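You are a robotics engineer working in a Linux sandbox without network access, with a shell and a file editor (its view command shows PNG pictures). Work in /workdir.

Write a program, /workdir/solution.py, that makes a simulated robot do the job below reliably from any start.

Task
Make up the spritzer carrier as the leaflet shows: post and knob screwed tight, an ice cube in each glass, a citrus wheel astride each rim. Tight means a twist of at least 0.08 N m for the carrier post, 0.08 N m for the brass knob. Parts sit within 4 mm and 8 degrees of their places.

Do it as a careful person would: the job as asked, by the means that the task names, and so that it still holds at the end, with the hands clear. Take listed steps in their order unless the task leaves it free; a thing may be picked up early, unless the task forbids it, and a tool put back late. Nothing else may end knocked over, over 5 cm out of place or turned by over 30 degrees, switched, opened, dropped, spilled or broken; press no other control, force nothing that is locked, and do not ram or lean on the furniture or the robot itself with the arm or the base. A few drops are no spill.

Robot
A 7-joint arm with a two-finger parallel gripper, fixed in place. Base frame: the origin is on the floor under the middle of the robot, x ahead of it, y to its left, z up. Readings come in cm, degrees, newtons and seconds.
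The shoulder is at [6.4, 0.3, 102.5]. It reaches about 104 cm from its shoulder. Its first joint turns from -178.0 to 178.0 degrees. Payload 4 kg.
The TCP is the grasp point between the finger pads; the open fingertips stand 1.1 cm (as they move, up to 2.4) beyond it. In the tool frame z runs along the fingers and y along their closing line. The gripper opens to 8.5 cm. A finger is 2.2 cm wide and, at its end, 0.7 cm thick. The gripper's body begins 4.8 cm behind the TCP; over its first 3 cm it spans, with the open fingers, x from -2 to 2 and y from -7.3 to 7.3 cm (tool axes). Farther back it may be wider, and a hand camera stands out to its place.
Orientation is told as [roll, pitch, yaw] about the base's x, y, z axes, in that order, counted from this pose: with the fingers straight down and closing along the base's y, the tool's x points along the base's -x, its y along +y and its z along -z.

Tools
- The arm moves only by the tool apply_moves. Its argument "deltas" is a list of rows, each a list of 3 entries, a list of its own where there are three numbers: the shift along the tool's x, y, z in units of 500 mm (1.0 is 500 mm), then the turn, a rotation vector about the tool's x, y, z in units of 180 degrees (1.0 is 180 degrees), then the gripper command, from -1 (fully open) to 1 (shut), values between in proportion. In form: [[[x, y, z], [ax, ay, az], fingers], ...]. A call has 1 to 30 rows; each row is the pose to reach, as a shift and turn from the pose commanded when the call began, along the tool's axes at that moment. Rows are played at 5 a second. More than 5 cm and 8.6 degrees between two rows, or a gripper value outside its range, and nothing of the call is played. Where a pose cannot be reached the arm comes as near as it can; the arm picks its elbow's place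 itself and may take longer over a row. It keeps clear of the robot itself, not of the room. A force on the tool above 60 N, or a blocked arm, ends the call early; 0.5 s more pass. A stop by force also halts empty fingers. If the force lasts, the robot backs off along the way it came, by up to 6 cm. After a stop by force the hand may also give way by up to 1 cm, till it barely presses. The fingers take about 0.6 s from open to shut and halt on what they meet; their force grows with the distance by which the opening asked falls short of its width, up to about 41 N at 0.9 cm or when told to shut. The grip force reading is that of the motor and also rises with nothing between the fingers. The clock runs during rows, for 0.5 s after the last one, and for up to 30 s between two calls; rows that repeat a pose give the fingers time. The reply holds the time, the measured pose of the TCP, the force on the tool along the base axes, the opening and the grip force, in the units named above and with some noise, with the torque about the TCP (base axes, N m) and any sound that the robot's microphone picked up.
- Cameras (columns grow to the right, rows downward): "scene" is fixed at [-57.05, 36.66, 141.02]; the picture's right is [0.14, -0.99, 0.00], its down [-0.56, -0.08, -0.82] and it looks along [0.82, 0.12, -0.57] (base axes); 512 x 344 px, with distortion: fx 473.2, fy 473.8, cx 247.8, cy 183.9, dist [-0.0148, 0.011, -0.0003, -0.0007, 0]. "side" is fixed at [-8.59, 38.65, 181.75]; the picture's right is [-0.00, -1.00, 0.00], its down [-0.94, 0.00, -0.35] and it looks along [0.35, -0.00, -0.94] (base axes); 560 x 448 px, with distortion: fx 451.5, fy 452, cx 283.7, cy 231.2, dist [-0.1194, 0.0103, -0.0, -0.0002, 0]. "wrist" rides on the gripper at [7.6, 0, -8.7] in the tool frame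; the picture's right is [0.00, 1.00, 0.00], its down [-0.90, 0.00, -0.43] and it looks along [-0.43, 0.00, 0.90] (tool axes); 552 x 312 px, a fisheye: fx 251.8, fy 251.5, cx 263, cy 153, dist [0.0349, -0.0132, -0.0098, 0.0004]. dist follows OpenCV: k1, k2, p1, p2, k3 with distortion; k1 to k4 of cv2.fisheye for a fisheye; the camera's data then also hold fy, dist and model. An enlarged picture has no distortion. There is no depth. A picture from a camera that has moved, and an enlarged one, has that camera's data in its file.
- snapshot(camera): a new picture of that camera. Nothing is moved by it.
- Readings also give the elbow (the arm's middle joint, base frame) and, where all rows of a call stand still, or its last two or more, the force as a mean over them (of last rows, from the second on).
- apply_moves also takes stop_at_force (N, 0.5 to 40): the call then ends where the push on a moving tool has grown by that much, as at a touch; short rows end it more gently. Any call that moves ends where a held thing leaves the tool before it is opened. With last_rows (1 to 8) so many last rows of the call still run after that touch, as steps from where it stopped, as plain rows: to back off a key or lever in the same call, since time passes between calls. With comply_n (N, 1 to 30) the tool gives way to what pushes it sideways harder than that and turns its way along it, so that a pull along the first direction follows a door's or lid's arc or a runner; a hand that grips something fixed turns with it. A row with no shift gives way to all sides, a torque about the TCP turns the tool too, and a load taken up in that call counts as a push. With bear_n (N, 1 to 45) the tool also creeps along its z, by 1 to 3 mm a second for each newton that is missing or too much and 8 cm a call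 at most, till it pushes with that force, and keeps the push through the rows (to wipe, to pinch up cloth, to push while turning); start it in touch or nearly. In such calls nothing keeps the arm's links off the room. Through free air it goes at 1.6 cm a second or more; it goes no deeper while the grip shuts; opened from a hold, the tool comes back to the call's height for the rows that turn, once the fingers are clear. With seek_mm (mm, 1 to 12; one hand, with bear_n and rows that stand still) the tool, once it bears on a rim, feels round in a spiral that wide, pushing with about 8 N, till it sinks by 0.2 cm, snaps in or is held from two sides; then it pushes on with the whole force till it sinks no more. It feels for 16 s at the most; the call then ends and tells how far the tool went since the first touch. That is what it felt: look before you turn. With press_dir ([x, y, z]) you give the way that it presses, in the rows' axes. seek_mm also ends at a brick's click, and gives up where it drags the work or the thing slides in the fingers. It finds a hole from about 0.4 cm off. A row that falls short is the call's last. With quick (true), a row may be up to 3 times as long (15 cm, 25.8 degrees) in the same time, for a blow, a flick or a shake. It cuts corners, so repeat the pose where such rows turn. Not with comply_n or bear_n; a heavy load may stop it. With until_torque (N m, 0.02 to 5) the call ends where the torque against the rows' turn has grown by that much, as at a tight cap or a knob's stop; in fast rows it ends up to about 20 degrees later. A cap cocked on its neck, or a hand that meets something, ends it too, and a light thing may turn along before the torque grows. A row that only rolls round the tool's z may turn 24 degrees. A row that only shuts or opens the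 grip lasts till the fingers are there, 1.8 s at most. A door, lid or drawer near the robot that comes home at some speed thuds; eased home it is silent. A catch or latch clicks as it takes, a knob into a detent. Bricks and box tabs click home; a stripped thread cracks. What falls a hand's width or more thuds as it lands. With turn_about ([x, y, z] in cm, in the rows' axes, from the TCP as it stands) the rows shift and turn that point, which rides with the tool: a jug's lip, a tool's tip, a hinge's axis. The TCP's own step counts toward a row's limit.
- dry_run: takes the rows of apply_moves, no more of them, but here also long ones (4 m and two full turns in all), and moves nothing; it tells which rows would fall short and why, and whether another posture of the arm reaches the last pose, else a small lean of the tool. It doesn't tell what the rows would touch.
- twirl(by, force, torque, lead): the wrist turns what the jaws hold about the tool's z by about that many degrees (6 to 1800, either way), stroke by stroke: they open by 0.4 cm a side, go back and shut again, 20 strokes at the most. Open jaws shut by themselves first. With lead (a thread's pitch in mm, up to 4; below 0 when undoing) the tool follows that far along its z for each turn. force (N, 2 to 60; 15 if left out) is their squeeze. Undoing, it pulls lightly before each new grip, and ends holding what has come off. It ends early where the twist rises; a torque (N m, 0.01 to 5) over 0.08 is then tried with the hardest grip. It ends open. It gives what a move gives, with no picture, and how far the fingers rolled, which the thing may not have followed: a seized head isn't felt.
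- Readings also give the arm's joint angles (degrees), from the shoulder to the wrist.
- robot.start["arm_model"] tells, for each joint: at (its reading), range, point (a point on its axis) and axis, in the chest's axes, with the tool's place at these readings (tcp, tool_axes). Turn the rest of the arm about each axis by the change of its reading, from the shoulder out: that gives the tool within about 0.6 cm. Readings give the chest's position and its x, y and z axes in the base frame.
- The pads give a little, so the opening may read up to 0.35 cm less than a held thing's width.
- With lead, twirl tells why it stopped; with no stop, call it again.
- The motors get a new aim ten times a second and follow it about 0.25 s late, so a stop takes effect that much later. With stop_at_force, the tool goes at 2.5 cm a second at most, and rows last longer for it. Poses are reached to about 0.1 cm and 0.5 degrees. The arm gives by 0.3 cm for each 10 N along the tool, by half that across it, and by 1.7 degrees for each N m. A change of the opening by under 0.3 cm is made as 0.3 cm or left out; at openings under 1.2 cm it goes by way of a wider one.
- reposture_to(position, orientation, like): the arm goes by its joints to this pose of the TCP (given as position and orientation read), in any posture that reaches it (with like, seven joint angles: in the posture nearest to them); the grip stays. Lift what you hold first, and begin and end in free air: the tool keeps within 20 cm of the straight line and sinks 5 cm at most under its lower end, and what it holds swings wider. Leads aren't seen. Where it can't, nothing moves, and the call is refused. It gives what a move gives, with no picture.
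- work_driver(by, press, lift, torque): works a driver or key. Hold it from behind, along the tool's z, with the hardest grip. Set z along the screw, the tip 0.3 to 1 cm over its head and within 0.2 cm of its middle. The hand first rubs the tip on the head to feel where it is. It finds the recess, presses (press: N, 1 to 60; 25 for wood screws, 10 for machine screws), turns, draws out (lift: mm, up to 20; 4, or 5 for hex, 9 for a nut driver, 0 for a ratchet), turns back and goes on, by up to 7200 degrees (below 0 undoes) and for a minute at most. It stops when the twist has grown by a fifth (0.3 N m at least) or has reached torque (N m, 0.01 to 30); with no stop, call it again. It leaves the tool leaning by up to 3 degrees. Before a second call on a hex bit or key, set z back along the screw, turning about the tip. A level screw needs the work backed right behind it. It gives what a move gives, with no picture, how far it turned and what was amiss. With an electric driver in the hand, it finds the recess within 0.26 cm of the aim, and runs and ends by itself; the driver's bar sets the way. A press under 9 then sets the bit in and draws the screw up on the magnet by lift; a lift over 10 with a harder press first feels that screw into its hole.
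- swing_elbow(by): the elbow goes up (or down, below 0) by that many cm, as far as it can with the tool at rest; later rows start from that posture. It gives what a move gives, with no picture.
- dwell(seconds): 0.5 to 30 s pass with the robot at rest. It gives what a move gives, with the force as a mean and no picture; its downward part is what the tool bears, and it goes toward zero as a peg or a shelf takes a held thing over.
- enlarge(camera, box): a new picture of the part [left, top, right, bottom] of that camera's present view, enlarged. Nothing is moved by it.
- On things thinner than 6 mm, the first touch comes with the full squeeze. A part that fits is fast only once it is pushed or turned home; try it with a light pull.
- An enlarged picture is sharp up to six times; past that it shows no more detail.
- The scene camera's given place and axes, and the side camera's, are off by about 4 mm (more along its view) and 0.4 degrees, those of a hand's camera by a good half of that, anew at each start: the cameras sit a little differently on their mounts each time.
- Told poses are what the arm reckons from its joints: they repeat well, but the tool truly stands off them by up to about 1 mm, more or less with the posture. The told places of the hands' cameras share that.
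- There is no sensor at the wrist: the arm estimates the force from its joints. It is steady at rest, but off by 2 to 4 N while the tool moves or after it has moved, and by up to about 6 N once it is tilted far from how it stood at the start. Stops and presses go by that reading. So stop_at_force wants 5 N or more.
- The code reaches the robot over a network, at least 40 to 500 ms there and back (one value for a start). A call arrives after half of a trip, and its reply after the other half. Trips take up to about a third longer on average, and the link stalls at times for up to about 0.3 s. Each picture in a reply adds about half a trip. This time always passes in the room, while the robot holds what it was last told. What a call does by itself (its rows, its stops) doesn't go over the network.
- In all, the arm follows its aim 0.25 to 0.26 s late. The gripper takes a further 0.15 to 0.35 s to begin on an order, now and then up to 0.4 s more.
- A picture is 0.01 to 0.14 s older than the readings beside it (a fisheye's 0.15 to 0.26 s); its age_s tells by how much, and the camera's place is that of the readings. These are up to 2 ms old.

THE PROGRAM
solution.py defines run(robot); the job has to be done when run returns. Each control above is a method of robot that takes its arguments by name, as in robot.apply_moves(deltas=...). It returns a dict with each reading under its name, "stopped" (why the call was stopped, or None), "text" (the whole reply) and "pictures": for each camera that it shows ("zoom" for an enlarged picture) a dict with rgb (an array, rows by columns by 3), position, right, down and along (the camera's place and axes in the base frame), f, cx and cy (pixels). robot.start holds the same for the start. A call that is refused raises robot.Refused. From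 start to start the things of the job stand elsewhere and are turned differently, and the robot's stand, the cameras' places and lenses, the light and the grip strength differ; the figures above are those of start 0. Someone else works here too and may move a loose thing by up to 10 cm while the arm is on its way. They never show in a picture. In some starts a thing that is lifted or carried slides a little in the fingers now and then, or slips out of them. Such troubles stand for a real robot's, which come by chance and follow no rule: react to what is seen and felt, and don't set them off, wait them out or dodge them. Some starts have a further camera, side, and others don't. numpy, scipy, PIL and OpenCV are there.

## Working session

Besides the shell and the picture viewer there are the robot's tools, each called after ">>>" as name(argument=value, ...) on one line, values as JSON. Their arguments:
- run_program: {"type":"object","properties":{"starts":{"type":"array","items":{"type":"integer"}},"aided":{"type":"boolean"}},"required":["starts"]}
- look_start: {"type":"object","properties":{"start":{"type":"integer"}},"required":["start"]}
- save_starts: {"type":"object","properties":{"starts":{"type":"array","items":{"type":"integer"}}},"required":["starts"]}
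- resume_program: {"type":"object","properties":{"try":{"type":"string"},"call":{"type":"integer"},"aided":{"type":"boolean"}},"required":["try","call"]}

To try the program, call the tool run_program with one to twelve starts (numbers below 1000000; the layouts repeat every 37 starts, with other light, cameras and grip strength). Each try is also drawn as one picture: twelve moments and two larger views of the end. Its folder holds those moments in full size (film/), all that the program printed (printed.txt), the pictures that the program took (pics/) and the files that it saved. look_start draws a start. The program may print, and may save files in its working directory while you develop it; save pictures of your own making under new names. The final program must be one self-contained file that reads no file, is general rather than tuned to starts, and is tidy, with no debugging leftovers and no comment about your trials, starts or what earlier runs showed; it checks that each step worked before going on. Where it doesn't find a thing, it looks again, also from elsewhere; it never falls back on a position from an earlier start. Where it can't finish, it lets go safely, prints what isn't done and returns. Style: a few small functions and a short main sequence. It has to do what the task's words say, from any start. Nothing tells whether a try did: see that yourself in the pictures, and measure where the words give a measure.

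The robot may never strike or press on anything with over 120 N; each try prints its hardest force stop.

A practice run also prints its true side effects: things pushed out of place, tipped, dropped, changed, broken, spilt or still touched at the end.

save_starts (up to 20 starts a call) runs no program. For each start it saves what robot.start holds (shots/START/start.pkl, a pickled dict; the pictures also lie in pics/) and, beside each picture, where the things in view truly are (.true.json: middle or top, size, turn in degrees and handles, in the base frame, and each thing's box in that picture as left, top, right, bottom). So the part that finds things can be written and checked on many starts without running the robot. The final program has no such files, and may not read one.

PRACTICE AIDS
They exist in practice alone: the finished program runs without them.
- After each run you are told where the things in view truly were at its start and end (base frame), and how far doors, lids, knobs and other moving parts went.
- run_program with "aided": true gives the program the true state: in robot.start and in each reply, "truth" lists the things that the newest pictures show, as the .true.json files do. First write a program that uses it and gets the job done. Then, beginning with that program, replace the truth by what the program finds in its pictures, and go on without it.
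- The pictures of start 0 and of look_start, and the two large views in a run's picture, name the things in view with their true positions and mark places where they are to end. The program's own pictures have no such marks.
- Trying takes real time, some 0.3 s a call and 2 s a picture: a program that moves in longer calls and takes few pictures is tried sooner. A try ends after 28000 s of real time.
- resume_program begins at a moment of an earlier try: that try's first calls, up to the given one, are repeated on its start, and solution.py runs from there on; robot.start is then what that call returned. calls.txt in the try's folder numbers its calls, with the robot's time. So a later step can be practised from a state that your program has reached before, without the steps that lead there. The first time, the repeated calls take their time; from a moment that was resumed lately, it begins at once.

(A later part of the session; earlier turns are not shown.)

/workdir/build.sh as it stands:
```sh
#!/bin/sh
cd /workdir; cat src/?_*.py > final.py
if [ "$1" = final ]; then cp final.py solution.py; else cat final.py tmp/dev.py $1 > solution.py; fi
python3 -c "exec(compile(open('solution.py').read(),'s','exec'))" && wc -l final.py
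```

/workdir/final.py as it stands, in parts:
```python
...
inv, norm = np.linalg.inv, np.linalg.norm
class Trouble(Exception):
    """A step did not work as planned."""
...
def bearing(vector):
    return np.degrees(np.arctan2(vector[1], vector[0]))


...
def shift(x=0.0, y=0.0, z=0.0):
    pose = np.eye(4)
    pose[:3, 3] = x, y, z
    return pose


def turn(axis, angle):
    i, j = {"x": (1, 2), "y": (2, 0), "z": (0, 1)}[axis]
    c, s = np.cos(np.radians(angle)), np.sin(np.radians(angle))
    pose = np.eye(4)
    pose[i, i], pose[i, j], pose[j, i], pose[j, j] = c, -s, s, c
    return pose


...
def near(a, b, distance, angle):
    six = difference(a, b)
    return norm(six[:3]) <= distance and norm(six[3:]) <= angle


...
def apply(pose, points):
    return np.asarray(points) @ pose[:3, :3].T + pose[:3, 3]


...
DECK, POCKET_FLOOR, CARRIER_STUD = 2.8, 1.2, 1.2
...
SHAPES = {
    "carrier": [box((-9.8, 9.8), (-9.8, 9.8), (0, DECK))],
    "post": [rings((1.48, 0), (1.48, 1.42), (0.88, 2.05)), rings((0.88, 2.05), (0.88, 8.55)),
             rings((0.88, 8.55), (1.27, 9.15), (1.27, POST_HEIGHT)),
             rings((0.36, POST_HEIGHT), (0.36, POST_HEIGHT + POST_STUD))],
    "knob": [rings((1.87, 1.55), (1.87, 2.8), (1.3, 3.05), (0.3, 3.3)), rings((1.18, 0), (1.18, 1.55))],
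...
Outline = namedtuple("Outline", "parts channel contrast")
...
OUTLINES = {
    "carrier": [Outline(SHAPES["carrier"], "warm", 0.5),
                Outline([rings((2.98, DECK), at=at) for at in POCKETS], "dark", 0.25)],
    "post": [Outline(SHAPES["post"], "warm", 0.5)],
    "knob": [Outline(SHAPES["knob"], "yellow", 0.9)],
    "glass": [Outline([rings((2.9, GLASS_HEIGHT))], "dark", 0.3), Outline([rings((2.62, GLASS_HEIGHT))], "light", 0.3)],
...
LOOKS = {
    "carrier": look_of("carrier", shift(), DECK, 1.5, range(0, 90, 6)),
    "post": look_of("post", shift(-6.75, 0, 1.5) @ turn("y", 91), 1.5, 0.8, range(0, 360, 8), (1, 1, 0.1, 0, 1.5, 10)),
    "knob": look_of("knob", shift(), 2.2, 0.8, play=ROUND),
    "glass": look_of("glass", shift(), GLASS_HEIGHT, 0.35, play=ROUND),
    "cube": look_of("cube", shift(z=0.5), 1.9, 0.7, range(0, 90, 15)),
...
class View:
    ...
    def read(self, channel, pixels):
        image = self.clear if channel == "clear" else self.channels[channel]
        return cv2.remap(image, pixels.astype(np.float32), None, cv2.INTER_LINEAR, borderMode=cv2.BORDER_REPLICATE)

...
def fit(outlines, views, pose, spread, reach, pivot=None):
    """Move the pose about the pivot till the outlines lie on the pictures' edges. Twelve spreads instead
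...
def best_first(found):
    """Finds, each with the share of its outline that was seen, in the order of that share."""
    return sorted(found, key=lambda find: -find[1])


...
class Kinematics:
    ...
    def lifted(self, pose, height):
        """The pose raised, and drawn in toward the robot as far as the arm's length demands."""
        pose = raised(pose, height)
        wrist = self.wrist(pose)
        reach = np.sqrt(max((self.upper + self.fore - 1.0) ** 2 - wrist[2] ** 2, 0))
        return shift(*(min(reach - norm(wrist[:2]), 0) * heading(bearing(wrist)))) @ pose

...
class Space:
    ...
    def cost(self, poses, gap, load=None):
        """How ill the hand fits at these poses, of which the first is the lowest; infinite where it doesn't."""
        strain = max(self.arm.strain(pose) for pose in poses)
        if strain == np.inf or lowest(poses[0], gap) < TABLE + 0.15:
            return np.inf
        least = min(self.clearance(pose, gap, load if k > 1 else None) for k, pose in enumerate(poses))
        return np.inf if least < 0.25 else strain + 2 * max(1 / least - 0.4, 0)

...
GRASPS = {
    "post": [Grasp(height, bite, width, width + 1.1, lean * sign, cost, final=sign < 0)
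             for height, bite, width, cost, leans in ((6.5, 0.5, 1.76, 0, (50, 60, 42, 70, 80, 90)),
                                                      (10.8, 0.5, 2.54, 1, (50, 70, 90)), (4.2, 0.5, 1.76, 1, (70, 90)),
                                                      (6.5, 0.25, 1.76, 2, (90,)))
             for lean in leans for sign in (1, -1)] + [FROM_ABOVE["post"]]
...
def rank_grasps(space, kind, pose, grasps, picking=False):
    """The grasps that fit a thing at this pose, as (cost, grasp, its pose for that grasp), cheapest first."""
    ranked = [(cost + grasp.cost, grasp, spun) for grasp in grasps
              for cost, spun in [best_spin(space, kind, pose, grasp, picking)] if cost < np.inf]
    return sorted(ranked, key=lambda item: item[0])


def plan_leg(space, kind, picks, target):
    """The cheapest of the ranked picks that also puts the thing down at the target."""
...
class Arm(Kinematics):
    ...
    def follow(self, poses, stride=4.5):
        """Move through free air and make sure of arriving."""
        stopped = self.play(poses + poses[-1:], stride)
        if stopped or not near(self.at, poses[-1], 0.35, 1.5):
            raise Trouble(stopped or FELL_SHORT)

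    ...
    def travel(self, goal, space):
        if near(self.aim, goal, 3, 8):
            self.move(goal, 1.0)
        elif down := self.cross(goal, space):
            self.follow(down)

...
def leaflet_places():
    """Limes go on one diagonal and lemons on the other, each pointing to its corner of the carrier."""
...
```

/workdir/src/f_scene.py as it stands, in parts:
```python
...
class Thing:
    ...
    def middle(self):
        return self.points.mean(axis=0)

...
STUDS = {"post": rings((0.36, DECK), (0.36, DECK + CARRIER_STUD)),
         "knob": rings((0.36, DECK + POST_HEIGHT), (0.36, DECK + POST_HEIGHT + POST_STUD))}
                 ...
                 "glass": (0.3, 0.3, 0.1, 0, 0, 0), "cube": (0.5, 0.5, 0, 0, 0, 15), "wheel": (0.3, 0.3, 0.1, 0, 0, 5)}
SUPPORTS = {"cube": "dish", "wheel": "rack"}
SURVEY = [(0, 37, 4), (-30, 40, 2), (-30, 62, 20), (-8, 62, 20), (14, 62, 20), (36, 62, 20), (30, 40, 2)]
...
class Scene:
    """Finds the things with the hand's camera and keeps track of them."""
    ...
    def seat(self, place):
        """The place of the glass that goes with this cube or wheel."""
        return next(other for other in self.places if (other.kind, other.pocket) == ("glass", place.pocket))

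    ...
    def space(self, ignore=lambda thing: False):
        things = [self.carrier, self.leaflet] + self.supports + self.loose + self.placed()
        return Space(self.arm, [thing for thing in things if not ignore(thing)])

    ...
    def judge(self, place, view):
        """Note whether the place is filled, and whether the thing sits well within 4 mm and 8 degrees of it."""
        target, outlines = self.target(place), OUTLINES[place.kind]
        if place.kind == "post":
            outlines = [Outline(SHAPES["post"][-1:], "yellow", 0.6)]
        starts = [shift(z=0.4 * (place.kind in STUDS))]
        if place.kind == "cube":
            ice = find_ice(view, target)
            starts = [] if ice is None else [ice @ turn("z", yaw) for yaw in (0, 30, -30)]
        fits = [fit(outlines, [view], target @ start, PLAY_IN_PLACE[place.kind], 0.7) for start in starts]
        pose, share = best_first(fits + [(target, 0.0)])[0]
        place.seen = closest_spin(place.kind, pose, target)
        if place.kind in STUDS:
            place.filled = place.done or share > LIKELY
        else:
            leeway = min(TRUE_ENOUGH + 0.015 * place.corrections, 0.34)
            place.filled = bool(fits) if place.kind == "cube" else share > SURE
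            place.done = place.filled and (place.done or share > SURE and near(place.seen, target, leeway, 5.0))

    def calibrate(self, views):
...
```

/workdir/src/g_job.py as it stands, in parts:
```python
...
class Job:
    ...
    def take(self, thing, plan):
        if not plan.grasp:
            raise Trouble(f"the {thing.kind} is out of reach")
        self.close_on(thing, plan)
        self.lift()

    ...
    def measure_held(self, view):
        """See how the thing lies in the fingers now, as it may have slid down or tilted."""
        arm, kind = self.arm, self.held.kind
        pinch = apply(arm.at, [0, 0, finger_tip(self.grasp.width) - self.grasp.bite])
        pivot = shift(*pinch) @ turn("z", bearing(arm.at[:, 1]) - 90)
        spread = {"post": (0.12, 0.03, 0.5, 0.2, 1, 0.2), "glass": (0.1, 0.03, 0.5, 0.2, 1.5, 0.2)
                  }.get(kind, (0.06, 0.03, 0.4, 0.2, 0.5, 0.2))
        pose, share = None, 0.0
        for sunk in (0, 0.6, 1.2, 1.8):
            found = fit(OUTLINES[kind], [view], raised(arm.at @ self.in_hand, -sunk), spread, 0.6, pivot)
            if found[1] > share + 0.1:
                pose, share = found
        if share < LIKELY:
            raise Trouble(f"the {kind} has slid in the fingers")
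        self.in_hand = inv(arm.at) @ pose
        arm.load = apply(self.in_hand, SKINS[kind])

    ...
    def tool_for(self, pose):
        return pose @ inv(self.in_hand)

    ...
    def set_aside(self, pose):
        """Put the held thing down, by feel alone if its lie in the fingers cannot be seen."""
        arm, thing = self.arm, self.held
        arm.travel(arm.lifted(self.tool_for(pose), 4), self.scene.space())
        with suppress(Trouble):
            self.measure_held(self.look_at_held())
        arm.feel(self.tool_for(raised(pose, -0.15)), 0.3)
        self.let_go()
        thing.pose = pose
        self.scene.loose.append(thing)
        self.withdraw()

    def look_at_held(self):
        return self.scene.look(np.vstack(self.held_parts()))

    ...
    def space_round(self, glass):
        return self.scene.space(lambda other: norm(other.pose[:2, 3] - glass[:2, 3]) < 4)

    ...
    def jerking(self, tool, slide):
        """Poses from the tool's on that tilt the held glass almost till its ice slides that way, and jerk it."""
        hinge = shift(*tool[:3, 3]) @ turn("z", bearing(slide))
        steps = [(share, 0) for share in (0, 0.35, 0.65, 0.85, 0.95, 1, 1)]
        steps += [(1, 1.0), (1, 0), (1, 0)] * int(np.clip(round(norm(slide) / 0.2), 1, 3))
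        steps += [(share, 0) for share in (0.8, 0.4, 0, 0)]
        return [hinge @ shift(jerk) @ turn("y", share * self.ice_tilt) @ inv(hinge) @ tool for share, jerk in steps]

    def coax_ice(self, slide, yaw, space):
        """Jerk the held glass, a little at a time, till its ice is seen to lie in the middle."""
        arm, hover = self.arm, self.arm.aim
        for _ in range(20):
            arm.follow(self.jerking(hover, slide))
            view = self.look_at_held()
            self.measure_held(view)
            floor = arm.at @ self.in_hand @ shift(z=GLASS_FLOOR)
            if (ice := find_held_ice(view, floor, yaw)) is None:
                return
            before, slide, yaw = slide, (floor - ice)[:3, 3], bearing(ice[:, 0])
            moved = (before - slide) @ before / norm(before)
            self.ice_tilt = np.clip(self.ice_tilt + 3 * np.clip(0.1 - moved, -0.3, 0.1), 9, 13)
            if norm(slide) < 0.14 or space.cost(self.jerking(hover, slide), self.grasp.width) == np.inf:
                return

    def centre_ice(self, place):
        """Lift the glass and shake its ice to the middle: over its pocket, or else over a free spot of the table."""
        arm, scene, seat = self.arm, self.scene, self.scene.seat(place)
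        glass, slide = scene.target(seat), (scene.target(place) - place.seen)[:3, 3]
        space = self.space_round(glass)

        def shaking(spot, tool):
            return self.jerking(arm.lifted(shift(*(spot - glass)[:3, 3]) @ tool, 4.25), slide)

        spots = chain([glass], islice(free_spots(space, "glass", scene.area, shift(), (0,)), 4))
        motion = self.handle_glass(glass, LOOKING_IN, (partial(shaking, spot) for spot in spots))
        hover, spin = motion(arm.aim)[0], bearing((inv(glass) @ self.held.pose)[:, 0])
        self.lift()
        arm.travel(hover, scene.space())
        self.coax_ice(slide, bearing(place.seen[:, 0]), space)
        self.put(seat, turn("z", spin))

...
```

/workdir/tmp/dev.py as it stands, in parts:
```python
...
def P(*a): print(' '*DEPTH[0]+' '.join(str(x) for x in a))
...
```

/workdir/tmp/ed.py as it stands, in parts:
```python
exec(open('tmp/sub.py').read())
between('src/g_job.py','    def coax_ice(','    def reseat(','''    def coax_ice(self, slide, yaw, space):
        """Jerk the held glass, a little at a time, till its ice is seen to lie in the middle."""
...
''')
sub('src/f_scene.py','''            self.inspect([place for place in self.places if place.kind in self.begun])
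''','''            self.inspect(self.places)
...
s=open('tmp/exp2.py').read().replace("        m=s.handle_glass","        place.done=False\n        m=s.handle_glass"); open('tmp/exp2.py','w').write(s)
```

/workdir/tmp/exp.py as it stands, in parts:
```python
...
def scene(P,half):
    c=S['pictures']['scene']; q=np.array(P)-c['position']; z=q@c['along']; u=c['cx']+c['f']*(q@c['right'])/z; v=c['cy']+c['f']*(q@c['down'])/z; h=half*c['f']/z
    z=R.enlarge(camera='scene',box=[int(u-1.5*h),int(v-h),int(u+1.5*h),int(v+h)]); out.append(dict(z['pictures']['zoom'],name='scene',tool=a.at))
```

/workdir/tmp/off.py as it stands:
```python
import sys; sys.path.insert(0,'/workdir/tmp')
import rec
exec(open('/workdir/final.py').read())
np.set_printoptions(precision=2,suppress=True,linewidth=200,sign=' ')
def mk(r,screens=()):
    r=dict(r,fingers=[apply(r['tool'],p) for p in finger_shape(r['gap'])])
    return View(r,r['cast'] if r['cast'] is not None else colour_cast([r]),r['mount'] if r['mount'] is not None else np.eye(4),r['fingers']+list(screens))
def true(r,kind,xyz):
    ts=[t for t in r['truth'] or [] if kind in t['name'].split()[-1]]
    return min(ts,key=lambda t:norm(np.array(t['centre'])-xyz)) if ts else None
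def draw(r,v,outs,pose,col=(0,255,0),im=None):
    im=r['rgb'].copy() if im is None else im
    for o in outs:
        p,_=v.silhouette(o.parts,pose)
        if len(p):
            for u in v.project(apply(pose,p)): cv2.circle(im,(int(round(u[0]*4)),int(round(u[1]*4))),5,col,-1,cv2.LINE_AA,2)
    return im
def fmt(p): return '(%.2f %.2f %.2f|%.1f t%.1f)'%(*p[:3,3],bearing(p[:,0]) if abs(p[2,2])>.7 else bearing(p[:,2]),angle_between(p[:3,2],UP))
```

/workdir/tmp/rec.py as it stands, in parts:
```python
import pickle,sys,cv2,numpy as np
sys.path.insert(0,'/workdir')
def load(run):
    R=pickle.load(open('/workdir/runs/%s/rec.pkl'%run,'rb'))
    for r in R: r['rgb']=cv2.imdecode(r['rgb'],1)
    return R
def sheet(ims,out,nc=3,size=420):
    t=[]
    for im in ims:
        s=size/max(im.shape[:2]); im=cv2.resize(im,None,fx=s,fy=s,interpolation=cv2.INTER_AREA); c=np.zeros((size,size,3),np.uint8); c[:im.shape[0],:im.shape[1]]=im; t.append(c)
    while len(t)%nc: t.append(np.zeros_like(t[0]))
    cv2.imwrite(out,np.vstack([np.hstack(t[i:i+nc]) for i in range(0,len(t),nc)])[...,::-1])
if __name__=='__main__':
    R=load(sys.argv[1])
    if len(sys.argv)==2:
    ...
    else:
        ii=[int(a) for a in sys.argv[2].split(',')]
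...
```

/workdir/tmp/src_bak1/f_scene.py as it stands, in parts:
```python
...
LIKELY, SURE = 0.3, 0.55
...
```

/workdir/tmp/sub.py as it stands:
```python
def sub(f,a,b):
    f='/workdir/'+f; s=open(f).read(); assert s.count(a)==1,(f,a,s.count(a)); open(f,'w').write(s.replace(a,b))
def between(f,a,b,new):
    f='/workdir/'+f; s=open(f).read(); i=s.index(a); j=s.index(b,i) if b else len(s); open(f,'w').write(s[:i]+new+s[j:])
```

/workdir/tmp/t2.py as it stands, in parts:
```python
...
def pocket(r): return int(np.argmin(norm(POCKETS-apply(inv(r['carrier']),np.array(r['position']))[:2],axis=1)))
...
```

```bash
cd /workdir && cat > tmp/q.py <<'EOF'
exec(open('/workdir/tmp/off.py').read())
import time
R=rec.load('083_start195'); ims=[]
COCKED=shift(2.98,0,DECK-POCKET_FLOOR)@turn('y',20)@shift(-2.9,0,-0.4)
print(fmt(COCKED), apply(COCKED,[0,0,4.25]))
for i in (51,125,199):
    r=R[i]; v=mk(r); car=r['carrier']
    place=[p for p in leaflet_places() if p.kind=='glass' and norm((car@p.offset)[:2,3]-[58.7,37])<2][0]; target=car@place.offset
    t=time.time()
    fits=best_first(fit(OUTLINES['glass'],[v],target@turn('z',yaw)@COCKED,(0.3,0.3,0.2,4,4,0),0.9) for yaw in range(0,360,30))
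    print(time.time()-t,['%.2f'%q for p,q in fits],fmt(fits[0][0]),apply(fits[0][0],[0,0,4.25]))
    ims.append(draw(r,v,OUTLINES['glass']+[Outline(SHAPES['glass'],'',0)],fits[0][0]))
for i in (49,50,52,32,21):
    r=R[i]; v=mk(r); car=r['carrier']
    for place in leaflet_places():
        target=car@place.offset
        if place.kind=='glass' and norm(target[:2,3]-v.told[:2,3])<3:
            print(i,'%.2f'%best_first(fit(OUTLINES['glass'],[v],target@turn('z',yaw)@COCKED,(0.3,0.3,0.2,4,4,0),0.9) for yaw in range(0,360,30))[0][1])
rec.sheet(ims[:2],'/workdir/tmp/a.png',2,520)
EOF
python3 tmp/q.py
```

```text
(0.12 0.00 2.22|0.0 t20.0) [ 1.57  0.    6.21]
0.14046025276184082 ['0.31', '0.30', '0.26', '0.21', '0.18', '0.15', '0.15', '0.13', '0.12', '0.11', '0.10', '0.08'] (59.25 37.75 77.60|72.7 t21.7) [ 59.77  39.23  81.55]
0.1409471035003662 ['0.31', '0.29', '0.24', '0.20', '0.19', '0.17', '0.16', '0.13', '0.13', '0.13', '0.12', '0.06'] (59.28 37.76 77.60|72.7 t21.5) [ 59.76  39.25  81.56]
0.14595937728881836 ['0.32', '0.28', '0.21', '0.21', '0.19', '0.16', '0.15', '0.15', '0.14', '0.13', '0.12', '0.11'] (58.54 37.14 77.36|-47.3 t21.9) [ 59.55  35.92  81.3 ]
49 0.11
50 0.47
52 0.14
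32 0.15
```

View /workdir/tmp/a.png

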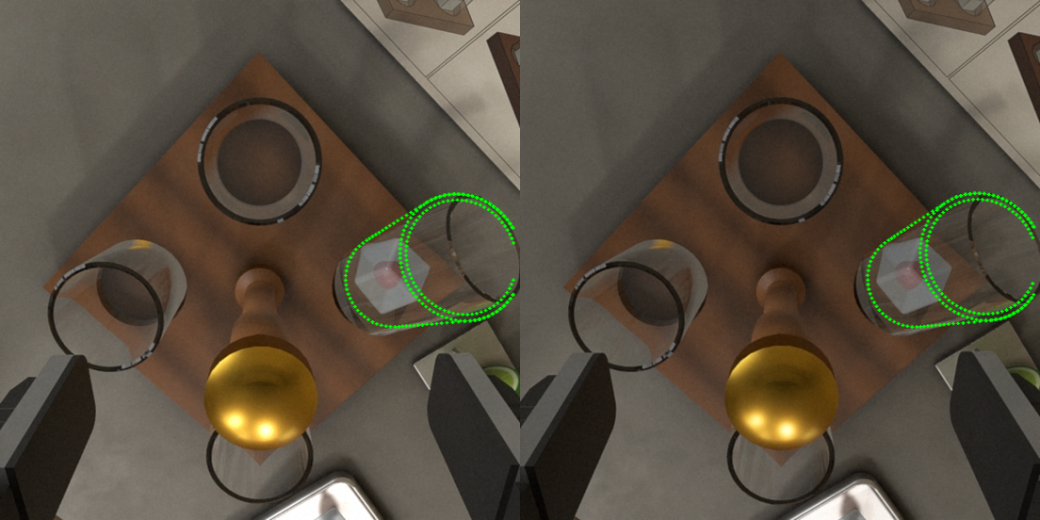

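```bash
cd /workdir && cat > tmp/q.py <<'EOF'
exec(open('/workdir/tmp/off.py').read())
R=rec.load('083_start195'); V=[mk(R[i]) for i in (49,50,51,52)]; car=R[50]['carrier']
place=[p for p in leaflet_places() if p.kind=='glass' and norm((car@p.offset)[:2,3]-[58.7,37])<2][0]; target=car@place.offset
print(target[:3,3])
def cocked(t): return shift(2.98-1.6*np.tan(np.radians(t)))@turn('y',t)@shift(-2.9)
for t in (15,22,30,37,45):
  for vs in (V,V[1:2]):
    fits=best_first(fit(OUTLINES['glass'],vs,target@turn('z',yaw)@cocked(t),(0.3,0.3,0.2,4,4,0),0.9) for yaw in range(0,360,20))
    print(t,len(vs),['%.2f'%q for p,q in fits[:3]],fmt(fits[0][0]),apply(fits[0][0],[0,0,4.25]))
    if t==30 and len(vs)==4: best=fits[0][0]
rec.sheet([draw(R[i],v,[Outline(SHAPES['glass'],'',0)],best) for i,v in zip((49,50),V)],'/workdir/tmp/a.png',2,480)
EOF
python3 tmp/q.py
```

```text
[ 58.71  37.26  75.2 ]
15 4 ['0.17', '0.16', '0.15'] (58.82 37.61 75.44|-147.3 t13.2) [ 58.1   36.96  79.58]
15 1 ['0.17', '0.17', '0.16'] (58.85 36.94 75.92|112.7 t13.0) [ 58.54  37.85  80.07]
22 4 ['0.16', '0.15', '0.15'] (58.60 36.84 76.63|-7.3 t21.0) [ 60.1   36.54  80.59]
22 1 ['0.20', '0.18', '0.17'] (58.62 37.05 76.28|52.8 t25.2) [ 59.87  38.36  80.13]
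30 4 ['0.30', '0.29', '0.21'] (58.29 37.66 76.56|32.7 t31.8) [ 60.16  38.9   80.17]
30 1 ['0.36', '0.36', '0.27'] (58.72 37.04 76.84|52.7 t31.7) [ 60.27  38.65  80.45]
37 4 ['0.92', '0.92', '0.22'] (57.95 36.84 77.10|53.3 t43.5) [ 60.18  38.74  80.19]
37 1 ['0.96', '0.96', '0.24'] (58.03 36.86 76.87|53.2 t43.0) [ 60.22  38.75  79.97]
45 4 ['0.93', '0.92', '0.18'] (57.94 36.83 77.14|52.5 t43.6) [ 60.17  38.73  80.22]
45 1 ['0.96', '0.96', '0.28'] (57.92 36.86 77.07|32.8 t43.5) [ 60.16  38.74  80.15]
```

View /workdir/tmp/a.png

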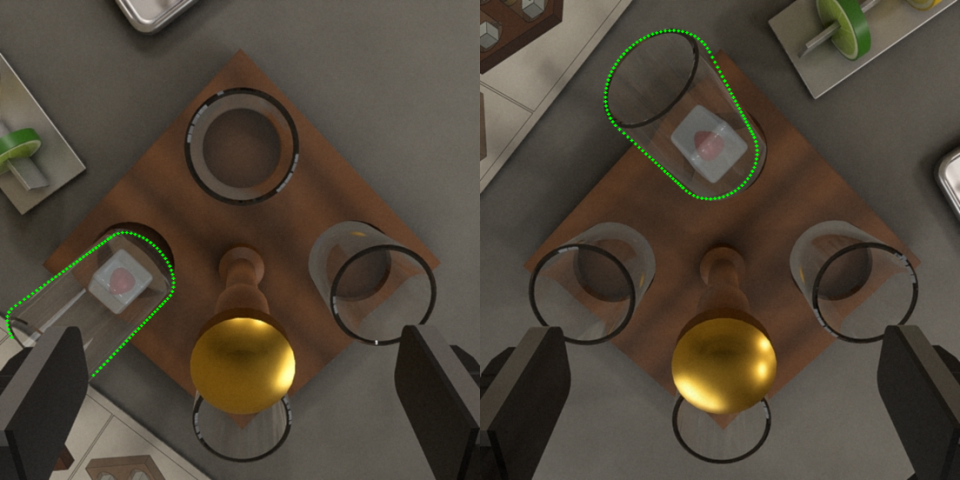

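```bash
cd /workdir && cat > tmp/e.py <<'EOF'
exec(open('tmp/sub.py').read())
F='src/f_scene.py'
sub(F,'''SUPPORTS = {''','''# A glass that has tipped over with its foot in the pocket.
COCKED = shift(-0.85, 0, 1.9) @ turn("y", 43.5)
SUPPORTS = {''')
sub(F,'''        pose, share = best_first(fits + [(target, 0.0)])[0]
''','''        if place.kind == "glass":
            fits += [fit(outlines, [view], target @ turn("z", yaw) @ COCKED, (0.3, 0.3, 0.2, 4, 4, 0), 0.9)
                     for yaw in range(0, 360, 15)]
        pose, share = best_first(fits + [(target, 0.0)])[0]
''')
sub(F,'''            place.done = place.filled and (place.done or share > SURE and near(place.seen, target, leeway, 5.0))
''','''            is_true = share > SURE and near(place.seen, target, leeway, 5.0)
            place.done = place.filled and pose[2, 2] > 0.9 and (place.done or is_true)
''')
G='src/g_job.py'
sub(G,'for sunk in (0, 0.6, 1.2, 1.8):','for sunk in (0, 0.6, 1.2, 1.8, 2.6):')
sub(G,'arm.travel(arm.lifted(self.tool_for(pose), 4), self.scene.space())','arm.travel(arm.lifted(self.tool_for(pose), 5), self.scene.space())')
sub(G,'''        """Jerk the held glass, a little at a time, till its ice is seen to lie in the middle."""
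        arm, hover = self.arm, self.arm.aim
        for _ in range(20):
            arm.follow(self.jerking(hover, slide))
''','''        """Jerk the held glass, a little at a time, till its ice is seen in the middle or it slides in the fingers."""
        arm, hover = self.arm, self.arm.aim
        self.measure_held(self.look_at_held())
        for _ in range(20):
            poses = self.jerking(hover, slide)
            if not near(self.in_hand, inv(self.grasp.tool), 1.0, 5) or space.cost(poses, self.grasp.width) == np.inf:
                return
            arm.follow(poses)
''')
sub(G,'''            if norm(slide) < 0.14 or space.cost(self.jerking(hover, slide), self.grasp.width) == np.inf:
''','''            if norm(slide) < 0.14:
''')
sub(G,'@ tool, 4.25), slide)','@ tool, 5.1), slide)')
sub(G,'''        self.coax_ice(slide, bearing(place.seen[:, 0]), space)
''','''        with suppress(Trouble):
            self.coax_ice(slide, bearing(place.seen[:, 0]), space)
''')
EOF
python3 tmp/e.py && cat > tmp/exp4.py <<'EOF'
# experiment: after each of the first cubes, leave its glass cocked in the pocket; ends after the cubes
_fill4=Job.fill; RNG=np.random.default_rng(2); N=[0]
def fill(s,place):
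    sc=s.scene
    if place.kind=='wheel': sc.places=[]; return
    if place.kind in STUDS: sc.loose=sc.loose; place.done=True; sc.places=[p for p in sc.places if p is not place]; return
    _fill4(s,place)
    if place.kind=='cube' and not hasattr(place,'upset') and N[0]<3:
        place.upset=1; N[0]+=1; seat=sc.seat(place); glass=sc.target(seat)
        thing=Thing('glass',glass,LOOKS['glass']); space=s.space_round(glass)
        picks=rank_grasps(space,'glass',glass,GRASPS['glass'][:6],True)
        for yaw in RNG.permutation(12)*30:
            plan=plan_leg(space,'glass',picks,glass@turn('z',yaw)@COCKED)
            if plan.grasp: break
        P('COCK',yaw)
        seat.filled=place.filled=False
        s.take(thing,plan); s.set_aside(plan.target); sc.loose.remove(thing); seat.filled=place.filled=True
        raise Trouble('experiment')
Job.fill=fill
_fs=Scene.missing
Scene.missing=lambda s,k:_fs(s,k) if not s.begun or k not in STUDS else 0
EOF
./build.sh tmp/exp4.py
```

```text
1561 final.py
```

>>> run_program(starts=[195,203])

```text
start 195: the program ran to its end; ended at 947 s after 479 calls; force stops 0; side effects: none; picture: runs/084_start195/film.png
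truly, at the start (base frame, cm): spritzer carrier middle [50.8, 37.3, 76.0], turned -46.0 degrees; spritzer glass middle [19.4, 58.1, 78.2], turned -54.0 degrees; berry ice cube middle [50.7, 14.2, 75.9], turned -64.0 degrees; lime wheel middle [66.1, 29.5, 76.9], turned 32.0 degrees; spritzer glass middle [22.7, 48.1, 78.2], turned -118.0 degrees; berry ice cube middle [53.9, 9.1, 75.9], turned -60.0 degrees; lemon wheel middle [68.8, 25.1, 76.9], turned 32.0 degrees; spritzer glass middle [34.4, 44.6, 78.2], turned 177.0 degrees; berry ice cube middle [55.8, 17.4, 75.9], turned -56.0 degrees; lime wheel middle [71.5, 20.6, 76.9], turned 32.0 degrees; spritzer glass middle [32.5, 58.2, 78.2], turned -149.0 degrees; berry ice cube middle [59.0, 12.3, 75.9], turned -52.0 degrees; lemon wheel middle [74.3, 16.2, 76.9], turned 32.0 degrees; carrier post middle [44.4, 59.7, 75.4], turned -44.0 degrees; brass knob middle [28.3, 39.0, 75.6], turned 49.0 degrees; ice dish middle [54.8, 13.3, 74.6], turned -58.0 degrees
truly, at the end (base frame, cm): spritzer carrier middle [50.8, 37.3, 76.0], turned -46.0 degrees; spritzer glass middle [50.7, 29.5, 79.4], turned -143.0 degrees; berry ice cube middle [50.0, 29.8, 77.5], turned 70.0 degrees; lime wheel middle [66.1, 29.5, 76.9], turned 32.0 degrees; spritzer glass middle [58.3, 37.1, 79.4], turned -163.0 degrees; berry ice cube middle [51.4, 44.3, 77.5], turned -49.0 degrees; lemon wheel middle [68.8, 25.1, 76.9], turned 32.0 degrees; spritzer glass middle [50.9, 44.9, 79.4], turned -61.0 degrees; berry ice cube middle [43.2, 37.3, 77.5], turned 44.0 degrees; lime wheel middle [71.5, 20.6, 76.9], turned 32.0 degrees; spritzer glass middle [43.1, 37.5, 79.4], turned 30.0 degrees; berry ice cube middle [58.3, 37.2, 77.5],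 turned -46.0 degrees; lemon wheel middle [74.3, 16.2, 76.9], turned 32.0 degrees; carrier post middle [44.4, 59.7, 75.4], turned -44.0 degrees; brass knob middle [28.3, 39.0, 75.6], turned 49.0 degrees; leaflet middle [68.4, 56.4, 87.3], turned -45.0 degrees
0 done 525 s  ['reseat', 'glass:fill the glass is not in its place', 'centre_ice', 'turn_ice', 'reseat', 'reseat'] c 0.11/0 c 0.67/25 c 0.11/1 c 0.67/-3

start 203: the program ran to its end; ended at 1504 s after 1047 calls; force stops 0; side effects: none; picture: runs/084_start203/film.png
truly, at the start (base frame, cm): spritzer carrier middle [28.9, 28.6, 76.0], turned -136.0 degrees; spritzer glass middle [27.7, 53.1, 78.2], turned 164.0 degrees; berry ice cube middle [39.8, 10.0, 75.9], turned -35.0 degrees; lime wheel middle [50.6, 26.7, 76.9], turned 51.0 degrees; spritzer glass middle [6.8, 44.6, 78.2], turned -165.0 degrees; berry ice cube middle [45.0, 7.0, 75.9], turned -31.0 degrees; lemon wheel middle [54.6, 23.4, 76.9], turned 51.0 degrees; spritzer glass middle [43.1, 40.3, 78.2], turned -139.0 degrees; berry ice cube middle [42.7, 15.2, 75.9], turned -27.0 degrees; lime wheel middle [58.6, 20.1, 76.9], turned 51.0 degrees; spritzer glass middle [8.5, 64.2, 78.2], turned -6.0 degrees; berry ice cube middle [48.0, 12.3, 75.9], turned -23.0 degrees; lemon wheel middle [62.7, 16.8, 76.9], turned 51.0 degrees; carrier post middle [19.1, 48.7, 75.4], turned -46.0 degrees; brass knob middle [15.8, 39.3, 75.6], turned -83.0 degrees; leaflet middle [47.1, 60.6, 87.3], turned -45.0 degrees
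truly, at the end (base frame, cm): spritzer carrier middle [28.9, 28.6, 76.0], turned -136.0 degrees; spritzer glass middle [21.3, 28.7, 79.4], turned -152.0 degrees; berry ice cube middle [39.8, 10.0, 75.9], turned -35.0 degrees; lime wheel middle [50.6, 26.7, 76.9], turned 51.0 degrees; spritzer glass middle [29.0, 36.3, 79.4], turned -112.0 degrees; berry ice cube middle [45.0, 7.0, 75.9], turned -31.0 degrees; lemon wheel middle [54.6, 23.4, 76.9], turned 51.0 degrees; spritzer glass middle [36.5, 27.6, 80.2], turned -80.0 degrees; berry ice cube middle [36.6, 27.9, 78.2], turned -78.0 degrees; lime wheel middle [58.6, 20.1, 76.9], turned 51.0 degrees; spritzer glass middle [28.7, 21.0, 79.4], turned 83.0 degrees; berry ice cube middle [28.4, 36.8, 77.5], turned -40.0 degrees; lemon wheel middle [62.7, 16.8, 76.9], turned 51.0 degrees; carrier post middle [19.1, 48.7, 75.4], turned -46.0 degrees; brass knob middle [15.8, 39.3, 75.6], turned -83.0 degrees
5 done 825 s  ['reseat', 'glass:fill no glass was found', 'glass:fill no glass was found', 'glass:fill no glass was found', 'glass:fill no glass was found', 'glass:fill no glass was found'] c 0.83/6 c 0.00/0 c 0.00/0 c 0.95/-33
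```

```bash
cd /workdir; ls; cat build.sh; wc -l src/*.py; cat src/f_scene.py
```

```text
build.sh
final.py
pics
runs
shots
solution.py
src
start0
tmp
#!/bin/sh
cd /workdir; cat src/?_*.py > final.py
if [ "$1" = final ]; then cp final.py solution.py; else cat final.py tmp/dev.py $1 > solution.py; fi
python3 -c "exec(compile(open('solution.py').read(),'s','exec'))" && wc -l final.py
  103 src/a_geom.py
   57 src/b_shapes.py
  285 src/c_vision.py
  301 src/d_plan.py
  123 src/e_arm.py
  298 src/f_scene.py
  394 src/g_job.py
 1561 total


# ---------------------------------------------------------------- what is where

class Thing:
    def __init__(self, kind, pose, look=None):
        self.kind, self.pose, self.look, self.flavour = kind, pose, look, None

    @property
    def parts(self):
        return [apply(self.pose, part) for part in SHAPES[self.kind]]

    @property
    def points(self):
        return np.vstack(self.parts)

    @property
    def middle(self):
        return self.points.mean(axis=0)

    @property
    def surround(self):
        """Points round the thing that a picture of it should take in."""
        return np.vstack([self.points, self.middle + rings((np.ptp(self.points[:, :2], axis=0).max() / 2 + 2.5, 0))])

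    def is_still_there(self, views, within):
        """Fit the pose to new views; tells whether the thing is seen, and within that distance of where it was."""
        before = self.middle
        pivot = shift(*before) @ turn("z", bearing((self.pose @ inv(self.look.rest))[:, 0]))
        self.pose, share = fit(self.look.outlines, views, self.pose, self.look.play, max(self.look.blur, 0.6), pivot)
        return share > FAIR and norm(self.middle - before) < within


class Place:
    """Where the leaflet puts a thing, in the carrier's frame, and from over which pocket it is seen.
    It is filled once the thing is there, and done once that is tight or sits true."""

    def __init__(self, kind, offset, pocket=0, flavour=None):
        self.kind, self.offset, self.pocket, self.flavour = kind, offset, pocket, flavour
        self.name = f"{flavour or ''} {kind}".strip()
        self.filled, self.done, self.seen, self.corrections = False, False, None, 0


def leaflet_places():
    """Limes go on one diagonal and lemons on the other, each pointing to its corner of the carrier."""
    places = [Place("post", shift(z=DECK)), Place("knob", shift(z=DECK + POST_HEIGHT))]
    for k, pocket in enumerate(POCKETS):
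        glass = shift(*pocket, POCKET_FLOOR)
        astride = turn("z", bearing(pocket)) @ shift(RIM_RADIUS, 0, GLASS_HEIGHT - WHEEL_SLOT)
        places += [Place("glass", glass, k), Place("cube", glass @ shift(z=GLASS_FLOOR), k),
                   Place("wheel", glass @ astride, k, ("lime", "lemon")[k % 2])]
    return places


STUDS = {"post": rings((0.36, DECK), (0.36, DECK + CARRIER_STUD)),
         "knob": rings((0.36, DECK + POST_HEIGHT), (0.36, DECK + POST_HEIGHT + POST_STUD))}
PLAY_IN_PLACE = {"post": (0.05, 0.05, 0.5, 0, 0, 0), "knob": (0.05, 0.05, 0.5, 0, 0, 0),
                 "glass": (0.3, 0.3, 0.1, 0, 0, 0), "cube": (0.5, 0.5, 0, 0, 0, 15), "wheel": (0.3, 0.3, 0.1, 0, 0, 5)}
# A glass that has tipped over with its foot in the pocket.
COCKED = shift(-0.85, 0, 1.9) @ turn("y", 43.5)
SUPPORTS = {"cube": "dish", "wheel": "rack"}
SURVEY = [(0, 37, 4), (-30, 40, 2), (-30, 62, 20), (-8, 62, 20), (14, 62, 20), (36, 62, 20), (30, 40, 2)]
WIDER_SURVEY = [(48, 52, 10), (24, 66, 25), (3, 52, 10), (-20, 66, 25), (-45, 52, 10), (-14, 34, 0), (14, 34, 0)]
SURVEY_HEIGHT = TABLE + 36
TRUE_ENOUGH = 0.27


class Scene:
    """Finds the things with the hand's camera and keeps track of them."""

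    def __init__(self, arm):
        self.arm, self.cast, self.mount, self.first_sights = arm, None, None, {}
        self.carrier, self.leaflet, self.area, self.loose, self.supports = None, None, None, [], []
        self.places, self.begun = leaflet_places(), set()
        overview = arm.robot.start["pictures"]["scene"]
        position, along = np.array(overview["position"]), np.array(overview["along"])
        self.azimuth = bearing(position + along * (TABLE - position[2]) / along[2] - arm.shoulder)

    def ahead(self, distance, aside=0.0, height=TABLE):
        return np.r_[self.arm.shoulder[:2], height] + distance * heading(self.azimuth + aside)

    def target(self, place):
        return self.carrier.pose @ place.offset

    def seat(self, place):
        """The place of the glass that goes with this cube or wheel."""
        return next(other for other in self.places if (other.kind, other.pocket) == ("glass", place.pocket))

    def undone(self):
        return [place for place in self.places if not place.done]

    def placed(self):
        return [Thing(place.kind, self.target(place)) for place in self.places if place.filled]

    def space(self, ignore=lambda thing: False):
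        things = [self.carrier, self.leaflet] + self.supports + self.loose + self.placed()
        return Space(self.arm, [thing for thing in things if not ignore(thing)])

    def view(self, picture, screens=()):
        mount = np.eye(4) if self.mount is None else self.mount
        return View(picture, self.cast, mount, picture["fingers"] + list(screens))

    def look(self, points=None, screens=()):
        return self.view(self.arm.picture(points), screens)

    def tour(self, stations, points=None):
        """Pictures from above the table, each station as (turn aside, distance, lean)."""
        arm, pictures = self.arm, []
        for aside, distance, lean in stations:
            pose = shift(*self.ahead(distance, aside, SURVEY_HEIGHT)) @ hand(self.azimuth + aside, lean)
            if not pictures:
                if self.carrier:
                    with suppress(Trouble):
                        arm.travel(pose, self.space())
                with suppress(arm.robot.Refused):
                    arm.reposture(pose)
            arm.follow(arm.between(arm.aim, pose))
            pictures.append(arm.picture(points))
        return pictures

    def survey(self):
        """Look over the whole table, and again from elsewhere if something is missing."""
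        pictures, ready = [], False
        for stations in (SURVEY, WIDER_SURVEY):
            for station, picture in zip(stations, self.tour(stations)):
                pictures.append(dict(picture, earlier=self.first_sights.setdefault(station, picture["rgb"])))
            self.cast = colour_cast(pictures) if self.cast is None else self.cast
            ready = ready or self.find_carrier(pictures)
            if ready and self.find_parts(pictures):
                return
        if not ready:
            raise Trouble("the carrier or its leaflet was not found")

    def find_carrier(self, pictures):
        if self.mount is not None:
            self.track_carrier(pictures, radius=25)
            self.inspect(self.places)
            return True
        views = [self.view(picture) for picture in pictures]
        facing = LOOKS["leaflet"]._replace(yaws=self.azimuth - 90 + np.arange(-32, 33, 2))
        found = (search(LOOKS["carrier"], views, self.ahead(52), 45, 3)[:1]
                 + search(facing, views, self.ahead(72), 28, 8)[:1])
        poses = [pose for pose, share in found if share > LIKELY]
        if len(poses) == 2:
            self.carrier, self.leaflet = map(Thing, ("carrier", "leaflet"), poses)
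            self.calibrate(views)
        return self.mount is not None

    def track_carrier(self, pictures, screens=(), radius=3, slack=0.0):
        """Follow the carrier if it has shifted or turned by more than the slack, keeping its pockets' identity."""
        look, before = LOOKS["carrier"], self.carrier.pose

        def refit(pose):
            pose = closest_spin("carrier", pose, before)
            hidden = [apply(pose @ inv(before), part) for thing in self.placed() for part in thing.parts]
            return fit(look.outlines, [self.view(p, [*screens, *hidden]) for p in pictures], pose, FLAT, 0.8)

        found = [refit(before)]
        if found[0][1] < 0.7:
            rough = look._replace(outlines=look.outlines[:1], signs=look.signs[:1])
            views = [self.view(picture, screens) for picture in pictures]
            found += [refit(pose) for pose, _ in search(rough, views, before[:, 3], radius, 2)]
        pose, share = best_first(found)[0]
        if share < (LIKELY if near(before, pose, 0.5, 2) else FAIR):
            raise Trouble("the carrier is no longer where it was")
        if not near(before, pose, slack, 4 * slack):
            self.carrier.pose = pose

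    def picture_over(self, pocket):
        """A picture of the carrier with the camera straight above one of its pockets."""
        arm, spot = self.arm, apply(self.carrier.pose, np.r_[POCKETS[pocket], 33])
        ahead = bearing(spot - arm.shoulder)
        side = ahead + np.clip(wrap(bearing(spot - self.carrier.middle) - ahead), -135, 135)
        arm.gap = OPEN
        arm.travel(arm.lifted(shift(*spot) @ hand(side, 12) @ shift(*-arm.camera[:3, 3]), 0), self.space())
        return arm.picture(self.carrier.points)

    def pictures_over(self, pockets):
        ahead = bearing(self.carrier.middle - self.arm.shoulder) - bearing(self.carrier.pose[:, 0])
        return {k: self.picture_over(k) for k in sorted(pockets, key=lambda k: wrap(bearing(POCKETS[k]) - ahead))}

    def inspect(self, places):
        """See from above which of these places hold their things, as far as the job has come."""
        places = [place for place in places if place.kind in self.begun]
        pictures = self.pictures_over({place.pocket for place in places})
        if pictures:
            self.track_carrier(pictures.values())
        for place in places:
            self.judge(place, self.view(pictures[place.pocket]))

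    def judge(self, place, view):
        """Note whether the place is filled, and whether the thing sits well within 4 mm and 8 degrees of it."""
        target, outlines = self.target(place), OUTLINES[place.kind]
        if place.kind == "post":
            outlines = [Outline(SHAPES["post"][-1:], "yellow", 0.6)]
        starts = [shift(z=0.4 * (place.kind in STUDS))]
        if place.kind == "cube":
            ice = find_ice(view, target)
            starts = [] if ice is None else [ice @ turn("z", yaw) for yaw in (0, 30, -30)]
        fits = [fit(outlines, [view], target @ start, PLAY_IN_PLACE[place.kind], 0.7) for start in starts]
        if place.kind == "glass":
            fits += [fit(outlines, [view], target @ turn("z", yaw) @ COCKED, (0.3, 0.3, 0.2, 4, 4, 0), 0.9)
                     for yaw in range(0, 360, 15)]
        pose, share = best_first(fits + [(target, 0.0)])[0]
        place.seen = closest_spin(place.kind, pose, target)
        if place.kind in STUDS:
            place.filled = place.done or share > LIKELY
        else:
            leeway = min(TRUE_ENOUGH + 0.015 * place.corrections, 0.34)
            place.filled = bool(fits) if place.kind == "cube" else share > SURE
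            is_true = share > SURE and near(place.seen, target, leeway, 5.0)
            place.done = place.filled and pose[2, 2] > 0.9 and (place.done or is_true)

    def calibrate(self, views):
        """Look at the carrier from four sides, to fit both its pose and the camera's true mount."""
        close = [self.view(picture) for picture in self.pictures_over(range(4)).values()]
        self.carrier.pose, _ = fit(OUTLINES["carrier"], close + views, self.carrier.pose, FLAT + (0.25,) * 6, 0.8)
        self.mount = close[0].mount
        grid = apply(self.carrier.pose, level_grid((0, 0), 9, DECK, 0.2))
        along_y, along_x = np.gradient(ndimage.gaussian_filter(seen_from_above(close, "light", grid)[0], 2))
        if np.median(abs(along_x)) > np.median(abs(along_y)):
            self.carrier.pose = self.carrier.pose @ turn("z", 90)

    def missing(self, kind):
        return (sum(place.kind == kind and not place.filled for place in self.places)
                - sum(thing.kind == kind for thing in self.loose))

    def find_parts(self, pictures):
        """Find the things that are still to be placed; tells whether all of them were seen."""
        views, kinds = [self.view(picture) for picture in pictures], ("post", "cube", "wheel", "knob", "glass")
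        self.loose = [thing for thing in self.loose if thing.is_still_there(views, 0.4)
                      and all(norm(thing.middle - other.middle) > 1.5 for other in self.placed())]
        if not self.begun:
            for kind in kinds:
                for thing, share in self.candidates(kind, [LOOKS[kind]], views):
                    if self.missing(kind) > 0 and share > FAIR and self.is_free(thing):
                        self.adopt(thing, views)
            self.area = np.vstack([self.carrier.points, self.leaflet.points[:4], *(t.middle for t in self.loose)])
        for kind in ("post", "wheel", "knob", "glass", "cube"):
            if self.missing(kind) > 0:
                self.find_strays(kind, pictures)
        return all(self.missing(kind) <= 0 for kind in kinds)

    def candidates(self, kind, looks, views, centre=None, radius=56):
        """What looks like a thing of this kind near the centre, or else anywhere between robot and leaflet."""
        aside = bearing(self.leaflet.pose[:3, 3] - self.arm.shoulder) - self.azimuth
        centre, count = (self.ahead(54, aside), 20) if centre is None else (centre, 2)
        return best_first((Thing(kind, pose, look), share) for look in looks
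                          for pose, share in search(look, views, centre, radius, count))

    def is_free(self, thing):
        """Whether no known thing takes up this one's room; the carrier's deck may bear it."""
        on_deck = thing.points[:, 2].min() > TABLE + DECK - 0.6
        over_deck = abs(apply(inv(self.carrier.pose), thing.middle)[:2]).max() < 9.8
        others = Space(self.arm, [self.leaflet] + self.loose + self.placed()).points
        return on_deck == over_deck and norm((others - thing.middle)[:, :2], axis=1).min() > 1.2

    def adopt(self, thing, views):
        """Note a thing that was found, and the rack or dish under it."""
        if thing.kind in SUPPORTS and thing.look is LOOKS[thing.kind]:
            self.supports.append(Thing(SUPPORTS[thing.kind], thing.pose))
        elif thing.kind == "wheel":
            thing.pose = find_slot(views, thing.pose)
        elif thing.kind == "glass" and thing.pose[2, 2] < 0.5:
            thing.pose = find_foot(views, thing.pose)
        if thing.kind == "wheel":
            flesh = apply(thing.pose, [[(-1.0, 0, 1.0), (0, 0, 1.5), (1.0, 0, 1.0)]])
            thing.flavour = "lime" if seen_from_above(views, "red", flesh)[0].mean() < -0.12 else "lemon"
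        self.loose.append(thing)

    def find_strays(self, kind, pictures):
        """Seek things that were moved or have fallen, and make sure of each in close pictures from all sides."""
        looks = [LOOKS[kind]] * (kind in SUPPORTS) + ON_TABLE[kind]
        on_deck = [look._replace(rest=raised(look.rest, DECK), height=look.height + DECK) for look in ON_TABLE[kind]]
        known = [self.leaflet] + self.supports + self.loose + self.placed()
        screens = [part for thing in known if thing.kind != SUPPORTS.get(kind) for part in thing.parts]
        found = (self.candidates(kind, looks, [self.view(p, screens + self.carrier.parts) for p in pictures])
                 + self.candidates(kind, on_deck, [self.view(p, screens) for p in pictures], self.carrier.middle, 12))
        found = (thing for thing, share in best_first(found)
                 if share > 0.2 and outside(self.area, thing.middle) < 15 and self.is_free(thing))
        for rough in islice(found, 4):
            views = [self.view(picture, screens) for picture in self.tour(SURVEY, rough.surround)]
            for thing, share in self.candidates(kind, looks + on_deck, views, rough.middle, 2.5)[:1]:
                if share > SURE and self.is_free(thing):
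                    self.adopt(thing, views)
            if self.missing(kind) <= 0:
                return

    def sight(self, thing):
        """Measure a loose thing anew from where the hand is."""
        if not thing.is_still_there([self.look(thing.surround)], 0.8):
            raise Trouble(f"the {thing.kind} is no longer where it was")


def closest_spin(kind, pose, like):
    """The pose, turned about the thing's axis without making a difference, that is closest to another."""
    spin = bearing((inv(pose) @ like)[:, 0])
    return pose @ turn("z", spin if SYMMETRY[kind] < 90 else round(spin / SYMMETRY[kind]) * SYMMETRY[kind])
```

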